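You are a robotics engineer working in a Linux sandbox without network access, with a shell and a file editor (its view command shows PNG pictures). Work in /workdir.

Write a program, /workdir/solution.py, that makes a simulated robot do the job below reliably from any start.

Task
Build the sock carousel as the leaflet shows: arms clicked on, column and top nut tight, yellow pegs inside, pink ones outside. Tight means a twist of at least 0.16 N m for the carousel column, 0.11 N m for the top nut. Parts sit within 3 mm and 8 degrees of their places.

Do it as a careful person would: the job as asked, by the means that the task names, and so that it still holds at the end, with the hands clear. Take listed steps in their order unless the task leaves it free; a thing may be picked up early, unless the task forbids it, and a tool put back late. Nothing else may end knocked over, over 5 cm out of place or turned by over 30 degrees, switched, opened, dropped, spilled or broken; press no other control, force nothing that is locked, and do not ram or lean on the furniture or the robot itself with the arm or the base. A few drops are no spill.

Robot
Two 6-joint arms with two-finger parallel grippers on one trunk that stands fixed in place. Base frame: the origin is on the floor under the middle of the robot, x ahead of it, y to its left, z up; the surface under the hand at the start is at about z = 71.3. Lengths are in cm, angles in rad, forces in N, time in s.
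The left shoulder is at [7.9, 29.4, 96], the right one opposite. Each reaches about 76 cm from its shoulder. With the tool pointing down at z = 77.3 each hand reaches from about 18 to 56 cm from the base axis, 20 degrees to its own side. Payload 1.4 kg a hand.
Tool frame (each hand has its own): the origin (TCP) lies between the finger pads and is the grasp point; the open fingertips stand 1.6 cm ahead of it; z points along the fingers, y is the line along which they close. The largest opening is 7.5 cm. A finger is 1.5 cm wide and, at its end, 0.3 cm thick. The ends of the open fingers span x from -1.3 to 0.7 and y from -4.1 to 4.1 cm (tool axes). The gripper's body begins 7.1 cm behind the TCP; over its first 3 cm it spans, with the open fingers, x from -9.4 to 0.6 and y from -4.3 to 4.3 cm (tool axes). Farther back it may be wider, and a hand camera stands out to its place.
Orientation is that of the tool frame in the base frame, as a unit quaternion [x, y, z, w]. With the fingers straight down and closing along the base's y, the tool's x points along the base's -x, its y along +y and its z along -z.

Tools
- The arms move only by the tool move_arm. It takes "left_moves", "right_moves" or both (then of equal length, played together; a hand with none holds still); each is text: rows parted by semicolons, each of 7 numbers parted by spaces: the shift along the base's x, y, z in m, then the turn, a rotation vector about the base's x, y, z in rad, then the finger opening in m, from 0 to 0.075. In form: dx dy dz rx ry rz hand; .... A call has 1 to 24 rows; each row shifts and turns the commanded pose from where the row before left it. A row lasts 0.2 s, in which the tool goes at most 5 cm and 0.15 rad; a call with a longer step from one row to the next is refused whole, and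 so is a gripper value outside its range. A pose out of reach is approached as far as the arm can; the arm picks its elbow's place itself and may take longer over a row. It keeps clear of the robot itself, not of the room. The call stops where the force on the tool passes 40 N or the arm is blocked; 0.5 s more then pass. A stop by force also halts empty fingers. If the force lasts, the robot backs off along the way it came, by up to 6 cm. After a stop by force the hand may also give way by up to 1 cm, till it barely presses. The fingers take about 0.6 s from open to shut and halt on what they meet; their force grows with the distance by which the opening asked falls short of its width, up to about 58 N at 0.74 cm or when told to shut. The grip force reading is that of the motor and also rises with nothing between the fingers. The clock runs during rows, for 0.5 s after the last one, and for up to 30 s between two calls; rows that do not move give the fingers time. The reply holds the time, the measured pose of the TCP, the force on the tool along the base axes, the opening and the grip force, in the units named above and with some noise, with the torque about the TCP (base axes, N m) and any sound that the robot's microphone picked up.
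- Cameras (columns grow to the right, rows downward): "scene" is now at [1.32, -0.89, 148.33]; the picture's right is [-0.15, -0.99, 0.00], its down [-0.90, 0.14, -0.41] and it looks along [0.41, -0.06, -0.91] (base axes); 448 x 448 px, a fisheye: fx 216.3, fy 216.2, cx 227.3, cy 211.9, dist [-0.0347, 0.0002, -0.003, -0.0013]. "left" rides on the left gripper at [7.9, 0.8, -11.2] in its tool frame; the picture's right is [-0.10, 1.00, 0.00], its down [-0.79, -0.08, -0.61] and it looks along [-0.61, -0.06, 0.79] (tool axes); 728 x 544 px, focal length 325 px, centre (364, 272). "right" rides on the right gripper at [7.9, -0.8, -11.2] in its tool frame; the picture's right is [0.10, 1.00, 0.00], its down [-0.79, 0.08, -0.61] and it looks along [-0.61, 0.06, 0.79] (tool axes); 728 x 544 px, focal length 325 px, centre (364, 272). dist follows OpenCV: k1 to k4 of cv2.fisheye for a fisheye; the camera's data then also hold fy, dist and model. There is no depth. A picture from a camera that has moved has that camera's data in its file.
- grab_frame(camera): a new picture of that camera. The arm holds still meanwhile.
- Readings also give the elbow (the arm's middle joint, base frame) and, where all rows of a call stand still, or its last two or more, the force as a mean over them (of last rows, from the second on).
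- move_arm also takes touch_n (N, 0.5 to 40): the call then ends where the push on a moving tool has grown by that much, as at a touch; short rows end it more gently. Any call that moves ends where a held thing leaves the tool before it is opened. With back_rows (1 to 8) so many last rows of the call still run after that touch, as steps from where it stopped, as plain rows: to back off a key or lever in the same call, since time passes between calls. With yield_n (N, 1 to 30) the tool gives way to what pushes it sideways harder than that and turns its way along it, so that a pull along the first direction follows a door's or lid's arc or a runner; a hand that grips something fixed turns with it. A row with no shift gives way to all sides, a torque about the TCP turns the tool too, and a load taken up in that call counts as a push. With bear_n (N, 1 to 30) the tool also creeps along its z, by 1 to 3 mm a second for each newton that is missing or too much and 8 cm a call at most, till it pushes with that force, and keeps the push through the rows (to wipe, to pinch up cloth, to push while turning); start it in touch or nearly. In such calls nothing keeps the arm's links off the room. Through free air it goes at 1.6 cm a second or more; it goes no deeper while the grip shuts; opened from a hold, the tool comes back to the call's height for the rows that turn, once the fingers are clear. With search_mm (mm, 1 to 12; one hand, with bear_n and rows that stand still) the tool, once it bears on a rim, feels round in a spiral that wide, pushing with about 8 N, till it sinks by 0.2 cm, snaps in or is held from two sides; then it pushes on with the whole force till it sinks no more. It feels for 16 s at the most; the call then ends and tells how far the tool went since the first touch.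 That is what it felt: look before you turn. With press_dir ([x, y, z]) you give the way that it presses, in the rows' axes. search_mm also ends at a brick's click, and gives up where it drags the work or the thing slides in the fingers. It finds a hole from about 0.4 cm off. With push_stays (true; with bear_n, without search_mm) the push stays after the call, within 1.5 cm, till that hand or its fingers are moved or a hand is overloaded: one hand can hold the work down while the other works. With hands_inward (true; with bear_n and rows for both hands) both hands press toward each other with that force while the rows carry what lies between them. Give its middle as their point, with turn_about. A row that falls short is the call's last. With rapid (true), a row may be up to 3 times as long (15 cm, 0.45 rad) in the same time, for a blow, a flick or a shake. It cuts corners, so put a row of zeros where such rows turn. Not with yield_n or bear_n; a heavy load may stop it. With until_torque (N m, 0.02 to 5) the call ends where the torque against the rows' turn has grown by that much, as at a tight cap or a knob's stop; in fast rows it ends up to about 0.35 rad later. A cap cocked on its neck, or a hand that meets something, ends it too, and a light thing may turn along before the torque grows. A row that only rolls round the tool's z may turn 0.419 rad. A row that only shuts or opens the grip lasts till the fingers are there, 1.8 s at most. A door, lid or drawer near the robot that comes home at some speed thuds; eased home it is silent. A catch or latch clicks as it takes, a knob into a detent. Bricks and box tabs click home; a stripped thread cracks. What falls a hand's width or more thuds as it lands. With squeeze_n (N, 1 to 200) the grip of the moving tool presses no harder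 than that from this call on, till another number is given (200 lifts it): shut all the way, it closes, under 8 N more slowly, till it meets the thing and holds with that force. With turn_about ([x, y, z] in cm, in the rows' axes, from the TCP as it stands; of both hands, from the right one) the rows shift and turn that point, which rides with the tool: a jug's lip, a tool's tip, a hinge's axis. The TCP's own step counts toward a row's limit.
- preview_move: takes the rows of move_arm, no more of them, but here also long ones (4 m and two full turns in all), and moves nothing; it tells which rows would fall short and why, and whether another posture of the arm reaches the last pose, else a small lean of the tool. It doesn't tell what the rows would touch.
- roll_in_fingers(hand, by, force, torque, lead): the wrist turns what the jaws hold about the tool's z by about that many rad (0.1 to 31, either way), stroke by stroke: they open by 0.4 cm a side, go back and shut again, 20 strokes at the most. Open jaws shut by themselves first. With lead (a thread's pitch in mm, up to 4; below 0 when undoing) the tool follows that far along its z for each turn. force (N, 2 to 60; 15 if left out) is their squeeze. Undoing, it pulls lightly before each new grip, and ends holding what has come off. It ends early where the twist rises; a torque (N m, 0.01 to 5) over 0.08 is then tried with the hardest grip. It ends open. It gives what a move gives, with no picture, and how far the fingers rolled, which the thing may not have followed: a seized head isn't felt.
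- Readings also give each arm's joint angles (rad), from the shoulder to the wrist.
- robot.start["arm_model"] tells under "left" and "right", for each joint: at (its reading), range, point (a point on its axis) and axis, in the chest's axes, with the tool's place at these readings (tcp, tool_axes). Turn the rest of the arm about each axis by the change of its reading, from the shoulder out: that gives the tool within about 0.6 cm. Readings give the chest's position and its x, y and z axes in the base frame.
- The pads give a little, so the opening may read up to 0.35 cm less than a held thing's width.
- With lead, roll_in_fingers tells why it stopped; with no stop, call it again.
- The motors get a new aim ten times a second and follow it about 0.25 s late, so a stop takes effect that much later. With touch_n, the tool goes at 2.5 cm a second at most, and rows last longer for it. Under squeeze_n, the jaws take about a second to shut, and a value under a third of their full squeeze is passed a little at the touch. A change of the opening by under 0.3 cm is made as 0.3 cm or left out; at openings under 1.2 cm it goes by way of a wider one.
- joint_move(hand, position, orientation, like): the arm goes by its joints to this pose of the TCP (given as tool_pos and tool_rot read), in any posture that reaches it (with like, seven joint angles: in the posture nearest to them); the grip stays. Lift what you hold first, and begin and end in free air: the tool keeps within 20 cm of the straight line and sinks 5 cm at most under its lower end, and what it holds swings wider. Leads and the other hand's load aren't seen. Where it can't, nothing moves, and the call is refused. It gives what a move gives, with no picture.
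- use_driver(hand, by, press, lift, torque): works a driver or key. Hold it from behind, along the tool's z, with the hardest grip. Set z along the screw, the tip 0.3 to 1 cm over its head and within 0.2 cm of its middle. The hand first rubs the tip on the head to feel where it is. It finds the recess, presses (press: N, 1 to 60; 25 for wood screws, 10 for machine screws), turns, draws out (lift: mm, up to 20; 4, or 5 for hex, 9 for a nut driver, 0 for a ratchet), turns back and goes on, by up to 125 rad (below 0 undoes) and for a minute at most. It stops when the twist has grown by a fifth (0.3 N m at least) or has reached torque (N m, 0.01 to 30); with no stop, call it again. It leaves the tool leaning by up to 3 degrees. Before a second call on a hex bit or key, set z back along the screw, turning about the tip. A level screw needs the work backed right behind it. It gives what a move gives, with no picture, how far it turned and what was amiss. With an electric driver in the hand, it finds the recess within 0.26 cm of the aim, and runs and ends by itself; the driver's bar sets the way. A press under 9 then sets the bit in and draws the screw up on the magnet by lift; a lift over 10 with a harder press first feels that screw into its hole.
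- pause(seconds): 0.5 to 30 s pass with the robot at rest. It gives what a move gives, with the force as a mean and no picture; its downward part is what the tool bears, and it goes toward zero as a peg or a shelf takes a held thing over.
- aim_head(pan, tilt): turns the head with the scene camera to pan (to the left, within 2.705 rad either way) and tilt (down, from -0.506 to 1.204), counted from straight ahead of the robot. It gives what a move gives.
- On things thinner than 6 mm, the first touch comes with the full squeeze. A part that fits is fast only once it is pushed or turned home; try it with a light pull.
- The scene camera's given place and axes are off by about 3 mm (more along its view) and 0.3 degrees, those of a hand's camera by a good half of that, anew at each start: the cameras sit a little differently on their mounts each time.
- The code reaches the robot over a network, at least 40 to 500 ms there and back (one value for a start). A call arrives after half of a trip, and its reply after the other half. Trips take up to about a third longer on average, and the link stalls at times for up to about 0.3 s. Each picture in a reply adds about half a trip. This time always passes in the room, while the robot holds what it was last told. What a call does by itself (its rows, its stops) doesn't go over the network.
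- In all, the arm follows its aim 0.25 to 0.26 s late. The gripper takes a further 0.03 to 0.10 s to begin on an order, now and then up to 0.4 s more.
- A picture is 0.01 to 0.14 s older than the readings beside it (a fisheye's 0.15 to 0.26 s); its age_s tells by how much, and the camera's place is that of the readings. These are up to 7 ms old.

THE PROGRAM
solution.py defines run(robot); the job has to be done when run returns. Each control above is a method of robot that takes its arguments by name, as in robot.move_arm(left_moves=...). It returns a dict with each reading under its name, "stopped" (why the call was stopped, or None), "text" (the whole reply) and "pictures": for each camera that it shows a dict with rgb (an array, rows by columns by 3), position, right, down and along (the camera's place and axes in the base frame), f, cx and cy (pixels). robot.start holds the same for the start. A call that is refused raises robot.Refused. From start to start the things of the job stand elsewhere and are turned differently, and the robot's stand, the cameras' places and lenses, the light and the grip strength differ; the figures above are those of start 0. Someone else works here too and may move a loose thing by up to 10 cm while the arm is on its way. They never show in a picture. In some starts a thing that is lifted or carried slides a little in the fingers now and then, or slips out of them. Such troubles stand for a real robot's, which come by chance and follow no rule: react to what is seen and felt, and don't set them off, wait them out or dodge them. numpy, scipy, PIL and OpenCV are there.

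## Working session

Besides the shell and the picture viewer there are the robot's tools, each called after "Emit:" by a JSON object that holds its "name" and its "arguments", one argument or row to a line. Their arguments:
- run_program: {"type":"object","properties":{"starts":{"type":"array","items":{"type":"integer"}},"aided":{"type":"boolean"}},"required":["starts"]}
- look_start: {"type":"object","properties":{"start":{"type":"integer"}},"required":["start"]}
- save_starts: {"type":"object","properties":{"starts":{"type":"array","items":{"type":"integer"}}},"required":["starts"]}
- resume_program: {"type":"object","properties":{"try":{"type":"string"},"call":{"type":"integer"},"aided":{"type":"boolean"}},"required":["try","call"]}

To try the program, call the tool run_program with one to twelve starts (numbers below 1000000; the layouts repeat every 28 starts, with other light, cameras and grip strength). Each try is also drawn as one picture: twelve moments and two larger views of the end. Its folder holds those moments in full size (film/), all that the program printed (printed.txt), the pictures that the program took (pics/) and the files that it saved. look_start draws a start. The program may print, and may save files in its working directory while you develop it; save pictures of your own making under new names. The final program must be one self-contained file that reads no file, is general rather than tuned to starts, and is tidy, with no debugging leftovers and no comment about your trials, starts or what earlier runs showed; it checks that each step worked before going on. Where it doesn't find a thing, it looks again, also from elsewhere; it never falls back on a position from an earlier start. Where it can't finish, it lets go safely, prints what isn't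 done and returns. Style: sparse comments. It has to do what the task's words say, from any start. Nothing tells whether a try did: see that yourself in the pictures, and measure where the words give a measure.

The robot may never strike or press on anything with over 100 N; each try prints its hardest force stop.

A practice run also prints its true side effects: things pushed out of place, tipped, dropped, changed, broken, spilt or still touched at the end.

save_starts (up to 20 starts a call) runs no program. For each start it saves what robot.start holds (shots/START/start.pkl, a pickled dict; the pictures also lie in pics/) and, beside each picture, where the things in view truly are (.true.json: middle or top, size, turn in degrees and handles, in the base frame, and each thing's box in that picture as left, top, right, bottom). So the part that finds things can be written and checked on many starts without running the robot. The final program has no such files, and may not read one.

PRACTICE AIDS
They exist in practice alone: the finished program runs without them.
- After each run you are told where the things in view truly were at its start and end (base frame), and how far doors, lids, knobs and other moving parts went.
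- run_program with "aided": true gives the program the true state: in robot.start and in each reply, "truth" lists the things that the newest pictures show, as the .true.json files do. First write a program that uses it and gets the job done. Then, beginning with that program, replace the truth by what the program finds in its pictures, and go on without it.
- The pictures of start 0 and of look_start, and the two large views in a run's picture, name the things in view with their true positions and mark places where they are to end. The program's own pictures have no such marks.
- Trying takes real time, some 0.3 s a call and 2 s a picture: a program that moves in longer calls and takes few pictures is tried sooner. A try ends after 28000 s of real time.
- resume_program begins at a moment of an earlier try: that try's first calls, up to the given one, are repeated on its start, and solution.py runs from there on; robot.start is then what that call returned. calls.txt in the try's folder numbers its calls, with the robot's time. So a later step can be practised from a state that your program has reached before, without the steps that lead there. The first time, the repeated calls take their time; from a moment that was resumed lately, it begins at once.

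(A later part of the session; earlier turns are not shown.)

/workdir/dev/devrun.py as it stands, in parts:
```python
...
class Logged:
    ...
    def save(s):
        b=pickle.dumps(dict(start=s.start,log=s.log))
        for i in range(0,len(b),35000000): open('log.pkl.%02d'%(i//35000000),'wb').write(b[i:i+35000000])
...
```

Emit:
{"name": "run_program", "arguments": {
  "starts": [187,188,189,190,191,192,193,194,195,196,197,198]
}}

```text
start 187: the program ran to its end; ended at 1326 s after 840 calls; force stops 0; side effects: none; picture: runs/099_start187/film.png
truly, at the start (base frame, cm): weighted carousel foot middle [37.2, 22.4, 75.8], turned -28.0 degrees; carousel hub middle [59.9, 6.8, 75.1], turned -40.0 degrees; carousel arm middle [40.7, -6.7, 74.5], turned -58.0 degrees; carousel arm middle [43.4, 0.7, 74.5], turned -47.0 degrees; carousel arm middle [51.8, 16.2, 74.5], turned -46.0 degrees; carousel arm middle [46.7, 4.9, 74.5], turned 140.0 degrees; yellow sock peg middle [65.7, 3.1, 76.6], turned -159.0 degrees; yellow sock peg middle [64.8, -18.7, 76.6], turned -14.0 degrees; yellow sock peg middle [67.5, -4.8, 76.6], turned -127.0 degrees; yellow sock peg middle [45.3, -17.2, 76.6], turned -170.0 degrees; pink sock peg middle [62.4, -15.1, 76.6], turned -146.0 degrees; pink sock peg middle [45.6, 12.2, 76.6], turned 6.0 degrees; pink sock peg middle [54.7, -19.0, 76.6], turned 97.0 degrees; pink sock peg middle [49.3, -4.4, 76.6], turned 142.0 degrees; carousel column middle [33.1, 3.1, 75.6], turned -113.0 degrees; top nut middle [73.6, -2.3, 75.0], turned -66.0 degrees
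truly, at the end (base frame, cm): weighted carousel foot middle [37.2, 22.4, 75.8], turned -28.0 degrees; carousel hub middle [37.2, 22.4, 85.8], turned 34.0 degrees; carousel arm middle [34.0, 27.4, 86.4], turned 123.0 degrees; carousel arm middle [42.2, 25.7, 86.4], turned 33.0 degrees; carousel arm middle [40.5, 17.4, 86.4], turned -57.0 degrees; carousel arm middle [32.3, 19.1, 86.4], turned -146.0 degrees; yellow sock peg middle [33.9, 27.4, 85.6], turned -57.0 degrees; yellow sock peg middle [42.2, 25.6, 85.6], turned -147.0 degrees; yellow sock peg middle [40.5, 17.4, 85.6], turned -57.0 degrees; pink sock peg middle [45.3, 27.7, 85.6], turned 33.0 degrees; pink sock peg middle [42.5, 14.4, 85.6], turned 123.0 degrees; pink sock peg middle [31.9, 30.4, 85.6], turned -57.0 degrees; top nut middle [37.2, 22.4, 88.0], turned -10.0 degrees; winch bridge middle [4.6, 49.9, 74.4], turned -45.0 degrees; thumb nut middle [22.3, 48.4, 74.7], turned 135.0 degrees; winch plate middle [13.8, 59.0, 77.9], turned -45.0 degrees
Trying again: the yellow peg is not where it was
Trying again: the pink peg is not where it was
The carousel is built.

start 188: the program ran to its end; ended at 1894 s after 1036 calls; force stops 0; side effects: none; picture: runs/099_start188/film.png
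truly, at the start (base frame, cm): weighted carousel foot middle [32.2, 23.9, 75.8], turned -66.0 degrees; carousel hub middle [55.3, 11.5, 75.1], turned 93.0 degrees; carousel arm middle [32.7, 1.6, 74.5], turned 179.0 degrees; carousel arm middle [72.1, -1.7, 74.5], turned -66.0 degrees; carousel arm middle [42.5, 7.1, 74.5], turned -44.0 degrees; carousel arm middle [41.2, 3.7, 74.5], turned -42.0 degrees; yellow sock peg middle [61.6, 4.9, 76.6], turned -96.0 degrees; yellow sock peg middle [65.9, 7.3, 76.6], turned -172.0 degrees; yellow sock peg middle [39.4, -9.3, 76.6], turned -77.0 degrees; yellow sock peg middle [48.2, 17.3, 76.6], turned 10.0 degrees; pink sock peg middle [63.2, 10.0, 76.6], turned -118.0 degrees; pink sock peg middle [46.6, 21.7, 76.6], turned -35.0 degrees; pink sock peg middle [29.5, 7.9, 76.6], turned -123.0 degrees; pink sock peg middle [40.2, -3.8, 76.6], turned 139.0 degrees; carousel column middle [43.8, 12.7, 75.6], turned -54.0 degrees; top nut middle [58.4, -17.2, 75.0], turned -22.0 degrees
truly, at the end (base frame, cm): weighted carousel foot middle [32.2, 23.8, 75.8], turned -66.0 degrees; carousel hub middle [32.2, 23.8, 85.8], turned 109.0 degrees; carousel arm middle [26.6, 21.9, 86.4], turned -161.0 degrees; carousel arm middle [30.3, 29.5, 86.4], turned 108.0 degrees; carousel arm middle [34.2, 18.2, 86.4], turned -70.0 degrees; carousel arm middle [37.8, 25.8, 86.4], turned 20.0 degrees; yellow sock peg middle [37.8, 25.8, 85.6], turned 20.0 degrees; yellow sock peg middle [26.6, 21.9, 85.7], turned -162.0 degrees; yellow sock peg middle [34.2, 18.2, 85.6], turned -70.0 degrees; yellow sock peg middle [30.4, 29.4, 85.6], turned -71.0 degrees; pink sock peg middle [35.5, 14.7, 85.6], turned 110.0 degrees; pink sock peg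 middle [29.2, 32.9, 85.6], turned -70.0 degrees; pink sock peg middle [23.1, 20.7, 85.6], turned 18.0 degrees; pink sock peg middle [41.3, 27.0, 85.6], turned -160.0 degrees; carousel column middle [32.2, 23.8, 82.1], turned -69.0 degrees; top nut middle [32.2, 23.8, 88.0], turned -11.0 degrees
Trying again: the column is not held properly
Trying again: the yellow peg is not where it was
Trying again: the yellow peg is not where it was
The carousel is built.

start 189: the program ran to its end; ended at 1417 s after 961 calls; force stops 0; side effects: none; picture: runs/099_start189/film.png
truly, at the start (base frame, cm): weighted carousel foot middle [38.0, 16.8, 75.8], turned -156.0 degrees; carousel hub middle [60.1, -0.2, 75.1], turned -29.0 degrees; carousel arm middle [33.5, -1.9, 74.5], turned 31.0 degrees; carousel arm middle [41.2, -6.4, 74.5], turned 133.0 degrees; carousel arm middle [45.8, -2.4, 74.5], turned -42.0 degrees; carousel arm middle [49.7, -0.9, 74.5], turned -43.0 degrees; yellow sock peg middle [54.3, 9.3, 76.6], turned -135.0 degrees; yellow sock peg middle [68.4, -12.5, 76.6], turned -97.0 degrees; yellow sock peg middle [35.7, -7.9, 76.6], turned -100.0 degrees; yellow sock peg middle [38.1, -15.3, 76.6], turned 51.0 degrees; pink sock peg middle [58.3, -26.2, 76.6], turned 13.0 degrees; pink sock peg middle [36.3, -12.3, 76.6], turned -142.0 degrees; pink sock peg middle [25.9, 5.8, 76.6], turned -135.0 degrees; carousel column middle [50.8, 5.7, 75.6], turned 131.0 degrees; top nut middle [66.8, -6.1, 75.0], turned 140.0 degrees; crank grip middle [24.0, 30.4, 75.7], turned 135.0 degrees
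truly, at the end (base frame, cm): weighted carousel foot middle [38.0, 16.8, 75.8], turned -156.0 degrees; carousel arm middle [39.7, 22.6, 86.4], turned 74.0 degrees; carousel arm middle [32.3, 18.3, 86.4], turned 165.0 degrees; carousel arm middle [43.8, 15.3, 86.4], turned -15.0 degrees; carousel arm middle [36.6, 11.0, 86.4], turned -104.0 degrees; yellow sock peg middle [43.8, 15.3, 85.6], turned 166.0 degrees; pink sock peg middle [28.8, 19.2, 85.6], turned 166.0 degrees; pink sock peg middle [47.4, 14.3, 85.6], turned -15.0 degrees; carousel column middle [38.0, 16.8, 82.1], turned 81.0 degrees; top nut middle [38.0, 16.8, 88.0], turned -160.0 degrees; winch leaflet middle [25.4, 63.5, 88.7], turned -45.0 degrees; winch plate middle [13.8, 52.0, 77.9], turned -45.0 degrees; thumb nut middle [22.3, 41.4, 74.7], turned 135.0 degrees; spacer sleeve middle [26.9, 46.0, 76.3], turned -45.0 degrees; spacer sleeve middle [30.8, 42.1, 76.3], turned -45.0 degrees; thumb nut middle [26.4, 37.3, 74.7], turned 135.0 degrees
The carousel is built.

start 190: the program ran to its end; ended at 1549 s after 888 calls; force stops 0; side effects: none; picture: runs/099_start190/film.png
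truly, at the start (base frame, cm): weighted carousel foot middle [35.2, 18.7, 75.8], turned -56.0 degrees; carousel hub middle [63.7, 5.9, 75.1], turned 51.0 degrees; carousel arm middle [42.1, -9.0, 74.5], turned -22.0 degrees; carousel arm middle [46.6, -3.6, 74.5], turned -54.0 degrees; carousel arm middle [47.8, 1.6, 74.5], turned -42.0 degrees; carousel arm middle [47.5, 8.9, 74.5], turned -46.0 degrees; yellow sock peg middle [39.7, 3.7, 76.6], turned 158.0 degrees; yellow sock peg middle [53.7, -22.3, 76.6], turned 140.0 degrees; yellow sock peg middle [69.3, 2.5, 76.6], turned -168.0 degrees; pink sock peg middle [45.7, 27.1, 76.6], turned 137.0 degrees; pink sock peg middle [26.6, 9.5, 76.6], turned -93.0 degrees; pink sock peg middle [55.9, 3.2, 76.6], turned 178.0 degrees; carousel column middle [56.4, 14.6, 75.6], turned 172.0 degrees; top nut middle [69.9, -15.0, 75.0], turned 105.0 degrees; crank grip middle [27.6, 33.9, 75.7], turned 135.0 degrees; crank arm middle [19.9, 31.7, 75.4], turned -45.0 degrees
truly, at the end (base frame, cm): weighted carousel foot middle [35.2, 18.6, 75.8], turned -56.0 degrees; carousel hub middle [35.2, 18.7, 85.8], turned 34.0 degrees; carousel arm middle [30.4, 15.2, 86.4], turned -144.0 degrees; carousel arm middle [31.8, 23.5, 86.4], turned 126.0 degrees; carousel arm middle [40.1, 22.1, 86.4], turned 36.0 degrees; carousel arm middle [38.6, 13.7, 86.4], turned -56.0 degrees; yellow sock peg middle [31.8, 23.6, 85.6], turned -53.0 degrees; yellow sock peg middle [38.6, 13.7, 85.6], turned -56.0 degrees; yellow sock peg middle [40.1, 22.1, 85.6], turned 34.0 degrees; yellow sock peg middle [30.4, 15.2, 85.6], turned -142.0 degrees; pink sock peg middle [27.4, 13.1, 85.6], turned -144.0 degrees; pink sock peg middle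 [29.6, 26.5, 85.6], turned -54.0 degrees; pink sock peg middle [43.0, 24.3, 85.6], turned 35.0 degrees; pink sock peg middle [40.6, 10.7, 85.6], turned 124.0 degrees; carousel column middle [35.2, 18.6, 82.1], turned -169.0 degrees; top nut middle [35.2, 18.6, 88.0], turned -179.0 degrees
Trying again: the arm is not where it was
Trying again: the arm is not where it was
Trying again: the yellow peg is not where it was
The carousel is built.

start 191: the program ran to its end; ended at 1431 s after 779 calls; force stops 0; side effects: none; picture: runs/099_start191/film.png
truly, at the start (base frame, cm): weighted carousel foot middle [31.0, 19.2, 75.8], turned -56.0 degrees; carousel hub middle [55.6, 7.6, 75.1], turned -35.0 degrees; carousel arm middle [38.2, -8.1, 74.5], turned -44.0 degrees; carousel arm middle [38.9, -3.6, 74.5], turned -46.0 degrees; carousel arm middle [42.0, 1.0, 74.5], turned -68.0 degrees; carousel arm middle [48.8, 3.1, 74.5], turned 134.0 degrees; yellow sock peg middle [66.7, -2.7, 76.6], turned 136.0 degrees; yellow sock peg middle [60.6, 3.0, 76.6], turned -155.0 degrees; yellow sock peg middle [70.9, -0.1, 76.6], turned -103.0 degrees; yellow sock peg middle [51.7, -21.8, 76.6], turned -85.0 degrees; pink sock peg middle [20.8, 13.7, 76.6], turned -123.0 degrees; pink sock peg middle [27.7, -0.7, 76.6], turned 28.0 degrees; pink sock peg middle [58.8, -27.3, 76.6], turned -133.0 degrees; carousel column middle [46.6, 13.9, 75.6], turned -154.0 degrees; top nut middle [63.3, -19.8, 75.0], turned -61.0 degrees; peg block middle [50.9, -12.0, 75.2], turned -45.0 degrees
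truly, at the end (base frame, cm): weighted carousel foot middle [31.0, 19.1, 75.8], turned -56.0 degrees; carousel hub middle [31.1, 19.2, 85.8], turned -47.0 degrees; carousel arm middle [26.8, 15.0, 86.4], turned -136.0 degrees; carousel arm middle [35.5, 23.2, 86.4], turned 41.0 degrees; carousel arm middle [35.2, 14.9, 86.4], turned -46.0 degrees; carousel arm middle [27.0, 23.6, 86.4], turned 133.0 degrees; yellow sock peg middle [35.2, 14.8, 85.6], turned 134.0 degrees; yellow sock peg middle [35.5, 23.2, 85.6], turned -140.0 degrees; yellow sock peg middle [27.0, 23.6, 85.6], turned -43.0 degrees; yellow sock peg middle [26.8, 15.1, 85.6], turned -136.0 degrees; pink sock peg middle [38.3, 25.6, 85.6], turned 41.0 degrees; pink sock peg middle [24.5, 26.3, 85.6], turned 132.0 degrees; pink sock peg middle [24.2, 12.5, 85.6], turned 44.0 degrees; pink sock peg middle [37.7, 12.3, 85.6], turned -47.0 degrees; carousel column middle [31.0, 19.1, 82.1], turned 84.0 degrees; top nut middle [31.0, 19.1, 88.0], turned 13.0 degrees
Trying again: the pink peg is not where it was
The carousel is built.

start 192: the program ran to its end; ended at 1620 s after 861 calls; force stops 0; side effects: none; picture: runs/099_start192/film.png
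truly, at the start (base frame, cm): weighted carousel foot middle [27.1, 26.0, 75.8], turned -27.0 degrees; carousel hub middle [56.7, 10.4, 75.1], turned 149.0 degrees; carousel arm middle [33.0, 3.6, 74.5], turned -47.0 degrees; carousel arm middle [38.1, 5.3, 74.5], turned -50.0 degrees; carousel arm middle [38.5, 11.5, 74.5], turned -36.0 degrees; carousel arm middle [42.0, 14.3, 74.5], turned -43.0 degrees; yellow sock peg middle [57.1, -6.0, 76.6], turned 179.0 degrees; yellow sock peg middle [33.8, -2.7, 76.6], turned 138.0 degrees; yellow sock peg middle [41.0, 23.3, 76.6], turned -23.0 degrees; yellow sock peg middle [68.7, 5.2, 76.6], turned -172.0 degrees; pink sock peg middle [49.9, -10.1, 76.6], turned -149.0 degrees; pink sock peg middle [54.8, -9.4, 76.6], turned 89.0 degrees; pink sock peg middle [45.8, -15.5, 76.6], turned 17.0 degrees; pink sock peg middle [24.9, 7.7, 76.6], turned 138.0 degrees; carousel column middle [44.9, 18.7, 75.6], turned 170.0 degrees; top nut middle [71.1, 14.0, 75.0], turned 109.0 degrees
truly, at the end (base frame, cm): weighted carousel foot middle [27.1, 25.7, 75.8], turned -30.0 degrees; carousel hub middle [27.2, 25.8, 85.8], turned -20.0 degrees; carousel arm middle [21.5, 27.8, 86.4], turned 160.0 degrees; carousel arm middle [32.8, 23.8, 86.4], turned -19.0 degrees; carousel arm middle [29.1, 31.4, 86.4], turned 72.0 degrees; carousel arm middle [25.1, 20.1, 86.4], turned -110.0 degrees; yellow sock peg middle [21.6, 27.8, 85.6], turned 159.0 degrees; yellow sock peg middle [25.1, 20.1, 85.6], turned 70.0 degrees; yellow sock peg middle [32.8, 23.8, 85.6], turned -19.0 degrees; yellow sock peg middle [29.0, 31.4, 85.6], turned 72.0 degrees; pink sock peg middle [36.2, 22.6, 85.6], turned -19.0 degrees; pink sock peg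 middle [23.9, 16.7, 85.6], turned 70.0 degrees; pink sock peg middle [30.2, 34.9, 85.6], turned -108.0 degrees; pink sock peg middle [18.0, 29.0, 85.6], turned -21.0 degrees; carousel column middle [27.1, 25.7, 82.1], turned -27.0 degrees; top nut middle [27.1, 25.7, 88.0], turned 151.0 degrees
Trying again: the fingers do not get round the nut
The carousel is built.

start 193: the program ran to its end; ended at 1353 s after 866 calls; force stops 0; side effects: none; picture: runs/099_start193/film.png
truly, at the start (base frame, cm): weighted carousel foot middle [23.6, 21.5, 75.8], turned -43.0 degrees; carousel hub middle [48.9, 9.7, 75.1], turned 156.0 degrees; carousel arm middle [24.4, 6.0, 74.5], turned 133.0 degrees; carousel arm middle [34.8, -4.4, 74.5], turned 164.0 degrees; carousel arm middle [38.2, 4.3, 74.5], turned -51.0 degrees; carousel arm middle [41.5, 8.3, 74.5], turned -45.0 degrees; yellow sock peg middle [36.9, -15.0, 76.6], turned 117.0 degrees; yellow sock peg middle [30.4, 13.3, 76.6], turned -25.0 degrees; yellow sock peg middle [58.7, -17.1, 76.6], turned 142.0 degrees; yellow sock peg middle [42.4, -3.5, 76.6], turned -9.0 degrees; pink sock peg middle [54.2, 2.3, 76.6], turned -78.0 degrees; pink sock peg middle [62.1, 1.3, 76.6], turned -72.0 degrees; pink sock peg middle [61.7, -9.6, 76.6], turned -140.0 degrees; pink sock peg middle [50.0, -20.3, 76.6], turned 99.0 degrees; carousel column middle [36.0, 27.4, 75.6], turned -179.0 degrees; top nut middle [68.1, 5.3, 75.0], turned 16.0 degrees
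truly, at the end (base frame, cm): weighted carousel foot middle [28.5, 21.7, 75.8], turned -44.0 degrees; carousel hub middle [28.5, 21.7, 85.8], turned -35.0 degrees; carousel arm middle [25.1, 16.9, 86.4], turned -125.0 degrees; carousel arm middle [33.4, 18.3, 86.4], turned -36.0 degrees; carousel arm middle [31.9, 26.7, 86.4], turned 56.0 degrees; carousel arm middle [23.6, 25.2, 86.4], turned 144.0 degrees; yellow sock peg middle [25.1, 16.9, 85.6], turned -125.0 degrees; yellow sock peg middle [31.9, 26.7, 85.6], turned 55.0 degrees; yellow sock peg middle [33.4, 18.3, 85.6], turned -36.0 degrees; yellow sock peg middle [23.6, 25.2, 85.6], turned 143.0 degrees; pink sock peg middle [34.0, 29.7, 85.6], turned 55.0 degrees; pink sock peg middle [20.6, 27.3, 85.6], turned 145.0 degrees; pink sock peg middle [22.9, 13.9, 85.6], turned -125.0 degrees; pink sock peg middle [36.4, 16.2, 85.6], turned 145.0 degrees; carousel column middle [28.5, 21.7, 82.1], turned -98.0 degrees; top nut middle [28.5, 21.7, 88.0], turned -39.0 degrees
The carousel is built.

start 194: the program ran to its end; ended at 1632 s after 999 calls; force stops 0; side effects: none; picture: runs/099_start194/film.png
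truly, at the start (base frame, cm): weighted carousel foot middle [29.6, 15.0, 75.8], turned -48.0 degrees; carousel hub middle [55.8, 3.9, 75.1], turned -31.0 degrees; carousel arm middle [66.4, -16.1, 74.5], turned -67.0 degrees; carousel arm middle [26.3, 4.1, 74.5], turned 142.0 degrees; carousel arm middle [37.9, -1.2, 74.5], turned 102.0 degrees; carousel arm middle [42.8, 5.5, 74.5], turned -49.0 degrees; yellow sock peg middle [45.7, 10.6, 76.6], turned 139.0 degrees; yellow sock peg middle [56.3, -26.9, 76.6], turned 59.0 degrees; yellow sock peg middle [63.7, -4.4, 76.6], turned -68.0 degrees; yellow sock peg middle [41.7, 13.4, 76.6], turned 51.0 degrees; pink sock peg middle [41.0, -10.0, 76.6], turned 162.0 degrees; pink sock peg middle [46.6, -5.7, 76.6], turned 72.0 degrees; pink sock peg middle [48.5, -23.9, 76.6], turned 30.0 degrees; carousel column middle [51.4, 13.9, 75.6], turned 117.0 degrees; top nut middle [72.0, -3.8, 75.0], turned 14.0 degrees; sock middle [42.3, -60.3, 71.8], its own corners (two of the hem, then the upper outer ends) [[60.1, -52.8, 72.2], [39.4, -51.7, 71.5], [26.9, -73.1, 71.6], [34.3, -76.5, 71.7]], the middle of its top edge [46.2, -56.8, 71.5], 100% lying open
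truly, at the end (base frame, cm): weighted carousel foot middle [29.5, 15.0, 75.8], turned -48.0 degrees; carousel arm middle [32.2, 20.3, 86.4], turned 63.0 degrees; carousel arm middle [26.8, 9.7, 86.4], turned -116.0 degrees; carousel arm middle [34.8, 12.3, 86.4], turned -27.0 degrees; carousel arm middle [24.2, 17.7, 86.4], turned 153.0 degrees; yellow sock peg middle [34.8, 12.3, 85.6], turned -26.0 degrees; yellow sock peg middle [24.2, 17.7, 85.6], turned -28.0 degrees; pink sock peg middle [20.9, 19.4, 85.6], turned 152.0 degrees; pink sock peg middle [38.1, 10.6, 85.6], turned 153.0 degrees; carousel column middle [29.5, 15.0, 82.1], turned 115.0 degrees; top nut middle [29.5, 15.0, 88.0], turned 16.0 degrees; winch leaflet middle [21.8, 67.1, 88.7], turned -45.0 degrees; spacer sleeve middle [23.3, 49.5, 76.3], turned -45.0 degrees; winch plate middle [10.3, 55.5, 77.9], turned -45.0 degrees; spacer sleeve middle [27.2, 45.6, 76.3], turned -45.0 degrees; thumb nut middle [22.8, 40.8, 74.7], turned 135.0 degrees
Trying again: the arm is held too much askew
Trying again: the pink peg has not stayed in its place
Trying again: the pink peg is not where it was
The carousel is built.

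start 195: the program ran to its end; ended at 1551 s after 960 calls; force stops 0; side effects: none; picture: runs/099_start195/film.png
truly, at the start (base frame, cm): weighted carousel foot middle [34.2, 18.5, 75.8], turned -54.0 degrees; carousel hub middle [60.9, 0.2, 75.1], turned 139.0 degrees; carousel arm middle [36.4, -14.3, 74.5], turned 132.0 degrees; carousel arm middle [38.2, -2.8, 74.5], turned -44.0 degrees; carousel arm middle [24.1, 4.3, 74.5], turned -79.0 degrees; carousel arm middle [42.4, 5.9, 74.5], turned 53.0 degrees; yellow sock peg middle [44.4, -8.0, 76.6], turned 45.0 degrees; yellow sock peg middle [29.3, 8.0, 76.6], turned 13.0 degrees; yellow sock peg middle [65.6, -18.8, 76.6], turned -136.0 degrees; yellow sock peg middle [70.7, 0.2, 76.6], turned -176.0 degrees; pink sock peg middle [55.0, -21.3, 76.6], turned -168.0 degrees; pink sock peg middle [43.5, -22.4, 76.6], turned 61.0 degrees; pink sock peg middle [30.5, -4.8, 76.6], turned 82.0 degrees; carousel column middle [49.0, 13.6, 79.9], turned 126.0 degrees; top nut middle [48.5, 1.9, 75.0], turned -101.0 degrees; sock middle [42.3, -60.3, 71.8], its own corners (two of the hem, then the upper outer ends) [[60.1, -52.8, 72.2], [39.4, -51.7, 71.5], [26.9, -73.1, 71.6], [34.3, -76.5, 71.7]], the middle of its top edge [46.2, -56.8, 71.5], 100% lying open
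truly, at the end (base frame, cm): weighted carousel foot middle [34.2, 18.5, 75.8], turned -54.0 degrees; carousel hub middle [34.3, 18.5, 85.8], turned 41.0 degrees; carousel arm middle [30.3, 23.0, 86.4], turned 132.0 degrees; carousel arm middle [38.2, 14.0, 86.4], turned -49.0 degrees; carousel arm middle [29.7, 14.6, 86.4], turned -139.0 degrees; carousel arm middle [38.8, 22.4, 86.4], turned 41.0 degrees; yellow sock peg middle [30.3, 22.9, 85.6], turned -48.0 degrees; yellow sock peg middle [38.7, 22.4, 85.6], turned -139.0 degrees; yellow sock peg middle [38.2, 14.0, 85.6], turned 130.0 degrees; yellow sock peg middle [29.7, 14.6, 85.6], turned 41.0 degrees; pink sock peg middle [41.5, 24.8, 85.6], turned 42.0 degrees; pink sock peg middle [40.6, 11.2, 85.6], turned 131.0 degrees; pink sock peg middle [27.0, 12.2, 85.6], turned 42.0 degrees; pink sock peg middle [27.8, 25.6, 85.6], turned -48.0 degrees; carousel column middle [34.2, 18.5, 82.1], turned 125.0 degrees; top nut middle [34.2, 18.5, 88.0], turned -81.0 degrees
Trying again: the column is not to be seen
Trying again: the yellow peg is not where it was
The carousel is built.

start 196: the program ran to its end; ended at 1665 s after 1070 calls; force stops 0; side effects: none; picture: runs/099_start196/film.png
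truly, at the start (base frame, cm): weighted carousel foot middle [32.7, 24.5, 75.8], turned -36.0 degrees; carousel hub middle [74.6, 6.7, 75.1], turned 25.0 degrees; carousel arm middle [37.4, -1.4, 74.5], turned -51.0 degrees; carousel arm middle [27.2, 6.5, 74.5], turned 29.0 degrees; carousel arm middle [39.1, 6.8, 74.5], turned -41.0 degrees; carousel arm middle [48.4, 8.9, 74.5], turned 126.0 degrees; yellow sock peg middle [67.0, -0.1, 76.6], turned -161.0 degrees; yellow sock peg middle [54.3, -17.0, 76.6], turned 150.0 degrees; yellow sock peg middle [40.2, 12.0, 76.6], turned 37.0 degrees; yellow sock peg middle [59.5, -10.0, 76.6], turned 171.0 degrees; pink sock peg middle [46.7, 18.0, 76.6], turned -21.0 degrees; pink sock peg middle [59.4, -15.4, 76.6], turned -81.0 degrees; pink sock peg middle [41.8, -13.4, 76.6], turned -169.0 degrees; pink sock peg middle [29.6, 0.2, 76.6], turned 124.0 degrees; carousel column middle [55.8, 14.1, 75.6], turned -61.0 degrees; top nut middle [63.5, 6.6, 75.0], turned 138.0 degrees
truly, at the end (base frame, cm): weighted carousel foot middle [32.6, 24.5, 75.8], turned -36.0 degrees; carousel hub middle [32.7, 24.5, 85.8], turned -114.0 degrees; carousel arm middle [30.2, 19.1, 86.4], turned -114.0 degrees; carousel arm middle [38.1, 22.0, 86.4], turned -25.0 degrees; carousel arm middle [27.2, 26.8, 86.4], turned 158.0 degrees; carousel arm middle [35.0, 30.0, 86.4], turned 67.0 degrees; yellow sock peg middle [38.1, 22.0, 85.6], turned 155.0 degrees; yellow sock peg middle [30.2, 19.1, 85.6], turned -114.0 degrees; yellow sock peg middle [35.0, 30.0, 85.6], turned -113.0 degrees; yellow sock peg middle [27.2, 26.8, 85.6], turned 158.0 degrees; pink sock peg middle [36.5, 33.4, 85.6], turned 66.0 degrees; pink sock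 peg middle [23.8, 28.2, 85.6], turned -18.0 degrees; pink sock peg middle [28.7, 15.7, 85.6], turned -114.0 degrees; pink sock peg middle [41.4, 20.4, 85.6], turned 154.0 degrees; carousel column middle [32.6, 24.5, 82.1], turned 34.0 degrees; top nut middle [32.6, 24.5, 88.0], turned 136.0 degrees
Trying again: the arm does not come in line
The carousel is built.

start 197: the program ran to its end; ended at 1331 s after 900 calls; force stops 0; side effects: none; picture: runs/099_start197/film.png
truly, at the start (base frame, cm): weighted carousel foot middle [37.8, 6.1, 75.8], turned -91.0 degrees; carousel hub middle [48.3, -24.1, 75.1], turned -125.0 degrees; carousel arm middle [23.7, -17.2, 74.5], turned -106.0 degrees; carousel arm middle [30.4, -15.8, 74.5], turned -90.0 degrees; carousel arm middle [36.0, -13.1, 74.5], turned -89.0 degrees; carousel arm middle [46.2, -9.7, 74.5], turned -100.0 degrees; yellow sock peg middle [44.6, -32.5, 76.6], turned 139.0 degrees; yellow sock peg middle [20.9, -27.7, 76.6], turned 162.0 degrees; yellow sock peg middle [41.3, -15.9, 76.6], turned 88.0 degrees; yellow sock peg middle [38.8, -22.3, 76.6], turned 23.0 degrees; pink sock peg middle [32.1, -8.1, 76.6], turned 170.0 degrees; pink sock peg middle [24.1, -41.3, 76.6], turned -158.0 degrees; pink sock peg middle [41.5, -10.3, 76.6], turned 174.0 degrees; pink sock peg middle [47.9, -37.4, 76.6], turned -103.0 degrees; carousel column middle [26.3, -3.3, 75.6], turned -171.0 degrees; top nut middle [63.9, -34.8, 75.0], turned -179.0 degrees
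truly, at the end (base frame, cm): weighted carousel foot middle [37.8, 6.1, 75.8], turned -92.0 degrees; carousel hub middle [37.8, 6.1, 85.8], turned -104.0 degrees; carousel arm middle [43.6, 4.7, 86.4], turned -14.0 degrees; carousel arm middle [36.5, 0.3, 86.4], turned -102.0 degrees; carousel arm middle [39.2, 11.9, 86.4], turned 77.0 degrees; carousel arm middle [32.0, 7.6, 86.4], turned 166.0 degrees; yellow sock peg middle [36.5, 0.3, 85.6], turned 78.0 degrees; yellow sock peg middle [43.6, 4.6, 85.6], turned 166.0 degrees; yellow sock peg middle [32.0, 7.5, 85.6], turned -14.0 degrees; yellow sock peg middle [39.2, 11.9, 85.6], turned -104.0 degrees; pink sock peg middle [47.2, 3.8, 85.6], turned 166.0 degrees; pink sock peg middle [35.8, -3.3, 85.6], turned -101.0 degrees; pink sock peg middle [28.5, 8.4, 85.6], turned 166.0 degrees; pink sock peg middle [40.0, 15.5, 85.6], turned 78.0 degrees; carousel column middle [37.8, 6.1, 82.1], turned -140.0 degrees; top nut middle [37.8, 6.1, 88.0], turned -99.0 degrees
Trying again: the yellow peg is not where it was
Trying again: the pink peg is not where it was
Trying again: the pink peg is not where it was
Trying again: the pink peg is not where it was
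The carousel is built.

start 198: the program ran to its end; ended at 1278 s after 869 calls; force stops 0; side effects: none; picture: runs/099_start198/film.png
truly, at the start (base frame, cm): weighted carousel foot middle [28.6, 16.6, 75.8], turned -42.0 degrees; carousel hub middle [68.2, -13.9, 75.1], turned 139.0 degrees; carousel arm middle [33.2, -7.7, 74.5], turned 118.0 degrees; carousel arm middle [38.7, -3.7, 74.5], turned 114.0 degrees; carousel arm middle [43.9, 0.0, 74.5], turned -42.0 degrees; carousel arm middle [44.2, 5.4, 74.5], turned -43.0 degrees; yellow sock peg middle [39.6, -12.7, 76.6], turned 122.0 degrees; yellow sock peg middle [52.8, 4.4, 76.6], turned 142.0 degrees; yellow sock peg middle [60.3, -16.3, 76.6], turned -68.0 degrees; yellow sock peg middle [56.6, -20.5, 76.6], turned 108.0 degrees; pink sock peg middle [46.9, -22.4, 76.6], turned -145.0 degrees; pink sock peg middle [55.9, 1.8, 76.6], turned -89.0 degrees; pink sock peg middle [62.7, -22.4, 76.6], turned 139.0 degrees; pink sock peg middle [58.4, -25.0, 76.6], turned -119.0 degrees; carousel column middle [43.2, 19.7, 75.6], turned -53.0 degrees; top nut middle [66.2, -1.9, 75.0], turned 133.0 degrees
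truly, at the end (base frame, cm): weighted carousel foot middle [28.6, 16.6, 75.8], turned -42.0 degrees; carousel hub middle [28.6, 16.6, 85.8], turned -171.0 degrees; carousel arm middle [27.8, 22.5, 86.4], turned 98.0 degrees; carousel arm middle [22.7, 15.6, 86.4], turned -169.0 degrees; carousel arm middle [34.5, 17.5, 86.4], turned 9.0 degrees; carousel arm middle [29.5, 10.7, 86.4], turned -81.0 degrees; yellow sock peg middle [29.5, 10.7, 85.6], turned 98.0 degrees; yellow sock peg middle [34.5, 17.5, 85.6], turned -170.0 degrees; yellow sock peg middle [27.8, 22.5, 85.6], turned 98.0 degrees; yellow sock peg middle [22.8, 15.6, 85.6], turned -168.0 degrees; pink sock peg middle [30.1, 7.1, 85.6], turned -82.0 degrees; pink sock peg middle [38.2, 18.1, 85.6], turned 9.0 degrees; pink sock peg middle [27.3, 26.2, 85.7], turned -81.0 degrees; pink sock peg middle [19.2, 14.9, 85.6], turned -169.0 degrees; carousel column middle [28.6, 16.6, 82.1], turned 79.0 degrees; top nut middle [28.6, 16.6, 88.0], turned -167.0 degrees
Trying again: the arm is not where it was
Trying again: the yellow peg is not where it was
The carousel is built.
```

```bash
cd /workdir; cat dev/endpegs.py | head -30; for s in 187 189 194; do ls runs/099_start$s/pics | grep png | tail -5; ls runs/099_start$s/film | tail -4; done
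```

```text
"""python3 dev/endpegs.py RUN : last true heights of the pegs on the carousel"""
import sys,glob,numpy as np; sys.path.insert(0,'/workdir/dev')
from film import runlog
for d in sorted(glob.glob('/workdir/runs/%03d_start*'%int(sys.argv[1]))):
    s=d.split('start')[1]; L=runlog(sys.argv[1]+'.'+s)[1]['log']; got=[]
    for e in L[::-1][:60]:
        for t in (e.get('r') or {}).get('truth') or []:
            if 'sock peg' in t['name'] and t['centre'][2]>84 and len(got)<8 and all(np.hypot(*np.subtract(t['centre'],g[1])[:2])>2.5 for g in got): got.append((t['name'][0],t['centre'],t['tilt']))
    print(s,[(a,b[2],c) for a,b,c in sorted(got)])
868_right.png
870_right.png
872_right.png
884_right.png
886_right.png
08_856s.png
09_978s.png
10_1196s.png
11_1326s.png
955_right.png
960_left.png
962_left.png
980_right.png
985_left.png
08_833s.png
09_960s.png
10_1230s.png
11_1417s.png
980_left.png
990_left.png
992_left.png
994_left.png
998_scene.png
08_1158s.png
09_1442s.png
10_1526s.png
11_1632s.png
```

```bash
cd /workdir && python3 - <<'E'
import glob,re
from PIL import Image, ImageDraw
rows=[]
for s in (187,189,194):
    fs=sorted([f for f in glob.glob('runs/099_start%d/pics/*.png'%s) if 'scene' not in f],key=lambda f:int(re.findall(r'(\d+)_\w+\.png',f)[0]))[-3:]
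    rows.append(fs)
W,H=660,493
im=Image.new('RGB',(3*W,3*H))
for r,fs in enumerate(rows):
    for c,f in enumerate(fs):
        p=Image.open(f).convert('RGB').resize((W,H)); ImageDraw.Draw(p).text((4,4),f,fill=(255,0,0)); im.paste(p,(c*W,r*H))
im.save('dev/a.png')
E
```

```text
(no output)
```

View /workdir/dev/a.png

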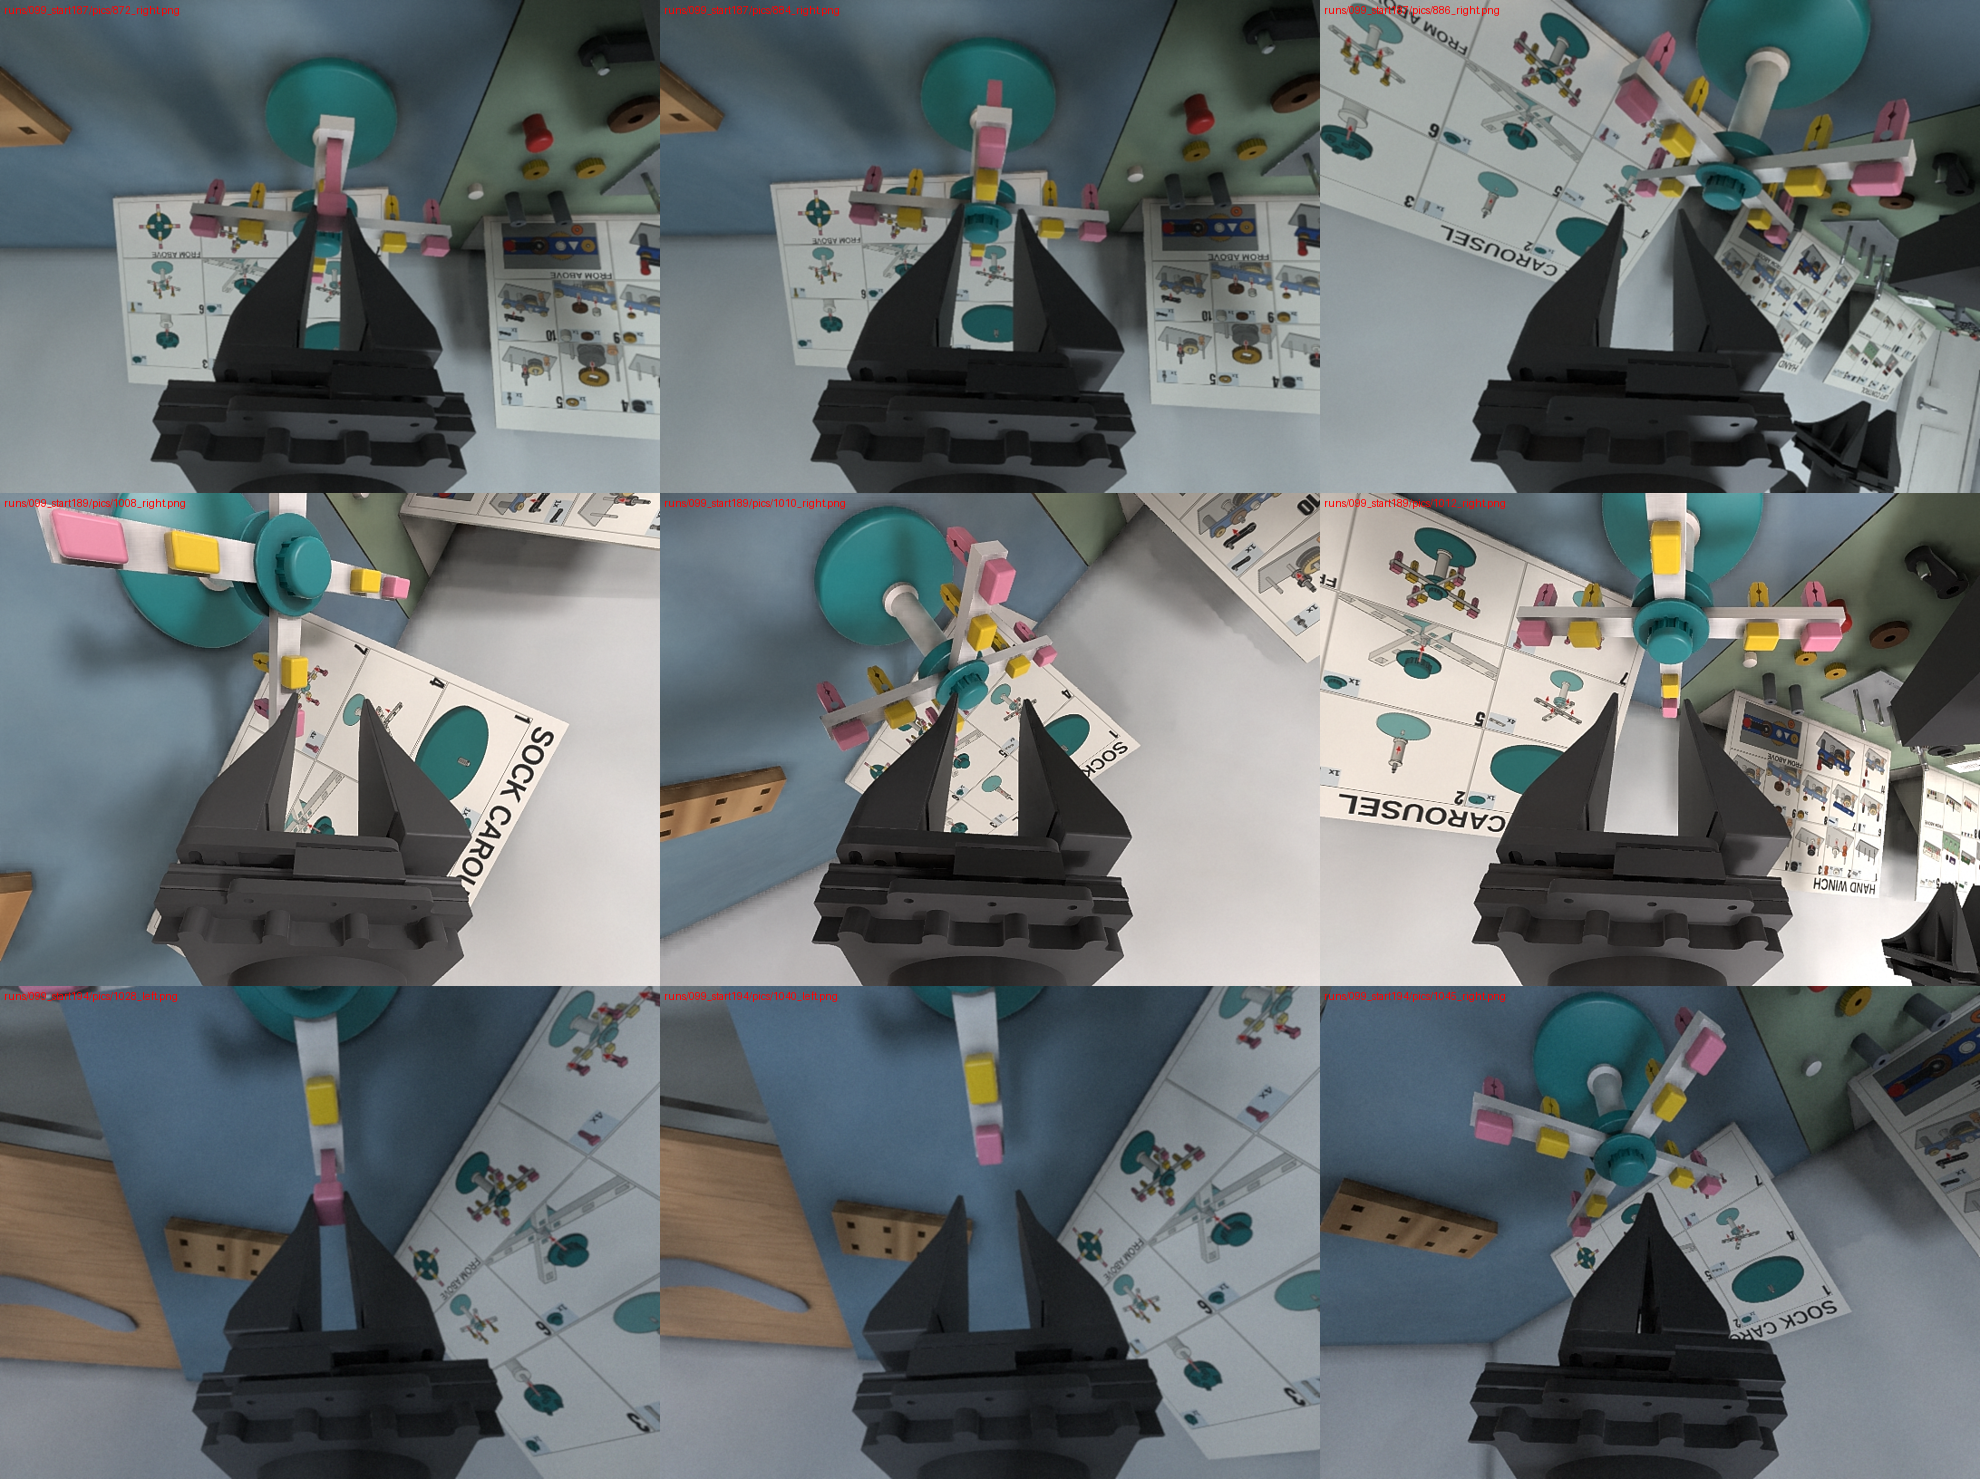

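View /workdir/runs/099_start194/film.png

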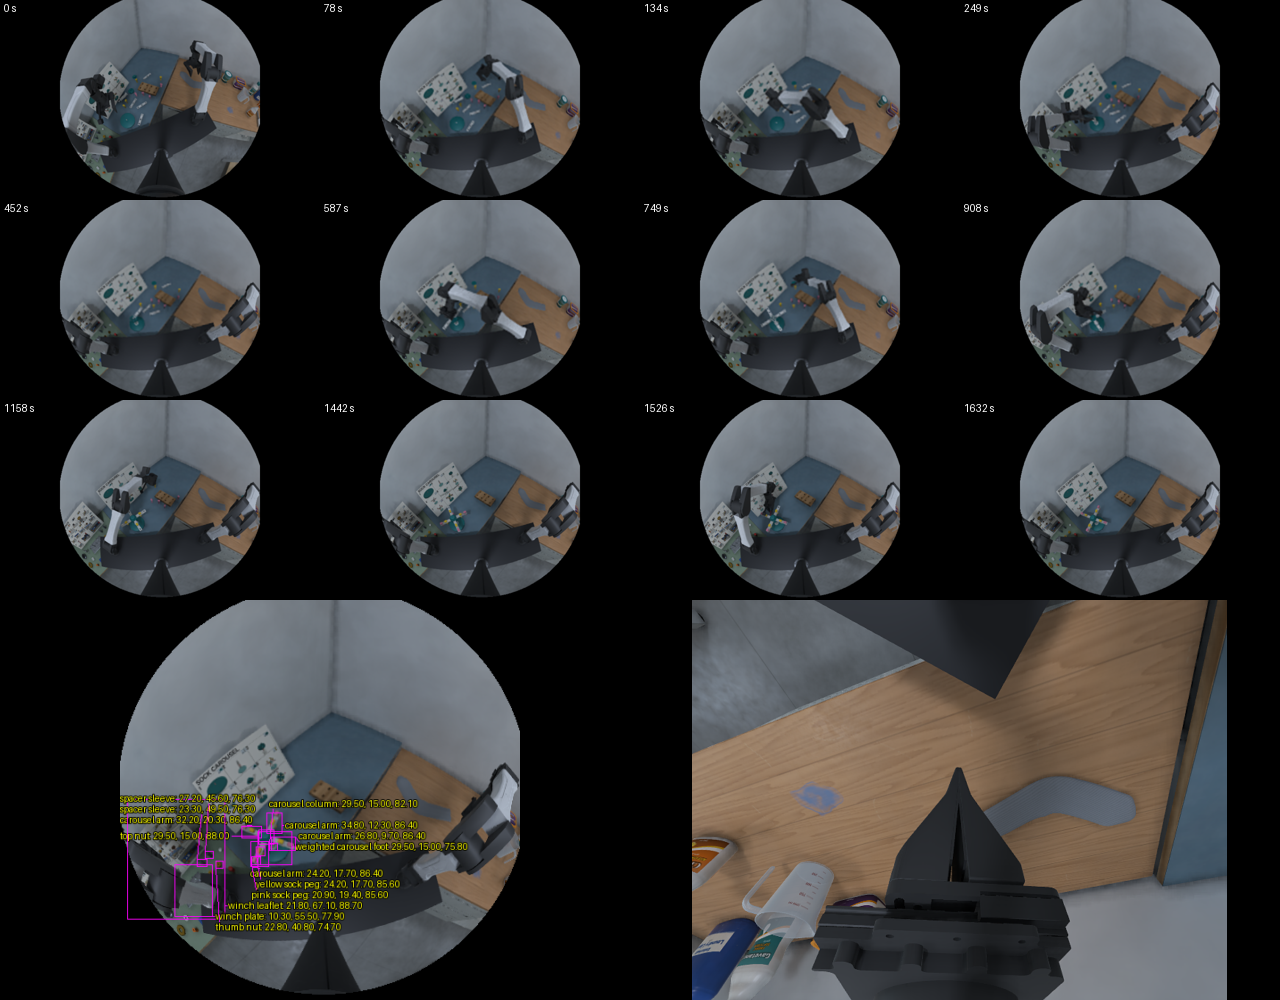

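```bash
cd /workdir && head -5 runs/099_start194/calls.txt | cut -c1-250; ls runs/099_start194; grep -il "thud\|slip\|left the" runs/099_start*/calls.txt; for s in 188 194; do cat runs/099_start$s/printed.txt; done; grep -n "scene" runs/099_start194/calls.txt | cut -c1-60 | tr '\n' ';'; echo; grep -n "scene" runs/099_start188/calls.txt | cut -c1-60 | head -12
```

```text
1 0.8 s joint_move
2 4.9 s move_arm
3 5.8 s joint_move
4 8.6 s move_arm
5 9.9 s aim_head
calls.txt
film
film.png
pics
printed.txt
solution.py
Trying again: the column is not held properly
Trying again: the yellow peg is not where it was
Trying again: the yellow peg is not where it was
The carousel is built.
Trying again: the arm is held too much askew
Trying again: the pink peg has not stayed in its place
Trying again: the pink peg is not where it was
The carousel is built.
```

```bash
cd /workdir && cat dev/pics.py | head -20; for s in 188 194; do ls runs/099_start$s/pics | grep "scene.png" | sort -n | tr '\n' ' '; echo; done
```

```text
import sys,glob,cv2,numpy as np,os
run,start=sys.argv[1].split('.'); a,b=int(sys.argv[2]),int(sys.argv[3]); cols=int(sys.argv[4]) if len(sys.argv)>4 else 4; sc=float(sys.argv[5]) if len(sys.argv)>5 else 0.55
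fs=[f for f in sorted(glob.glob('/workdir/runs/%03d_start%s/pics/*.png'%(int(run),start)),key=lambda f:int(os.path.basename(f).split('_')[0])) if a<=int(os.path.basename(f).split('_')[0])<=b]
ims=[]
for f in fs:
    im=cv2.resize(cv2.imread(f),(int(728*sc),int(544*sc)),interpolation=cv2.INTER_AREA); cv2.putText(im,os.path.basename(f)[:-4],(4,16),0,0.55,(0,255,255),2); ims.append(im)
while len(ims)%cols: ims.append(0*ims[0])
cv2.imwrite('/workdir/dev/a.png',np.vstack([np.hstack(ims[i:i+cols]) for i in range(0,len(ims),cols)]))
000_scene.png 008_scene.png 009_scene.png 064_scene.png 080_scene.png 106_scene.png 123_scene.png 145_scene.png 278_scene.png 303_scene.png 339_scene.png 379_scene.png 416_scene.png 423_scene.png 433_scene.png 463_scene.png 499_scene.png 526_scene.png 551_scene.png 668_scene.png 699_scene.png 730_scene.png 761_scene.png 782_scene.png 819_scene.png 855_scene.png 890_scene.png 911_scene.png 963_scene.png 988_scene.png 1012_scene.png 1035_scene.png 1057_scene.png 
000_scene.png 007_scene.png 008_scene.png 064_scene.png 089_scene.png 118_scene.png 141_scene.png 256_scene.png 292_scene.png 323_scene.png 360_scene.png 405_scene.png 434_scene.png 478_scene.png 523_scene.png 644_scene.png 674_scene.png 705_scene.png 754_scene.png 784_scene.png 820_scene.png 855_scene.png 893_scene.png 933_scene.png 935_scene.png 953_scene.png 978_scene.png 998_scene.png 1019_scene.png 
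```

```bash
cd /workdir && python3 dev/pics.py 99.194 885 945 6 0.44 && cp dev/a.png dev/b.png && python3 dev/pics.py 99.188 50 150 7 0.36
```

```text
(no output)
```

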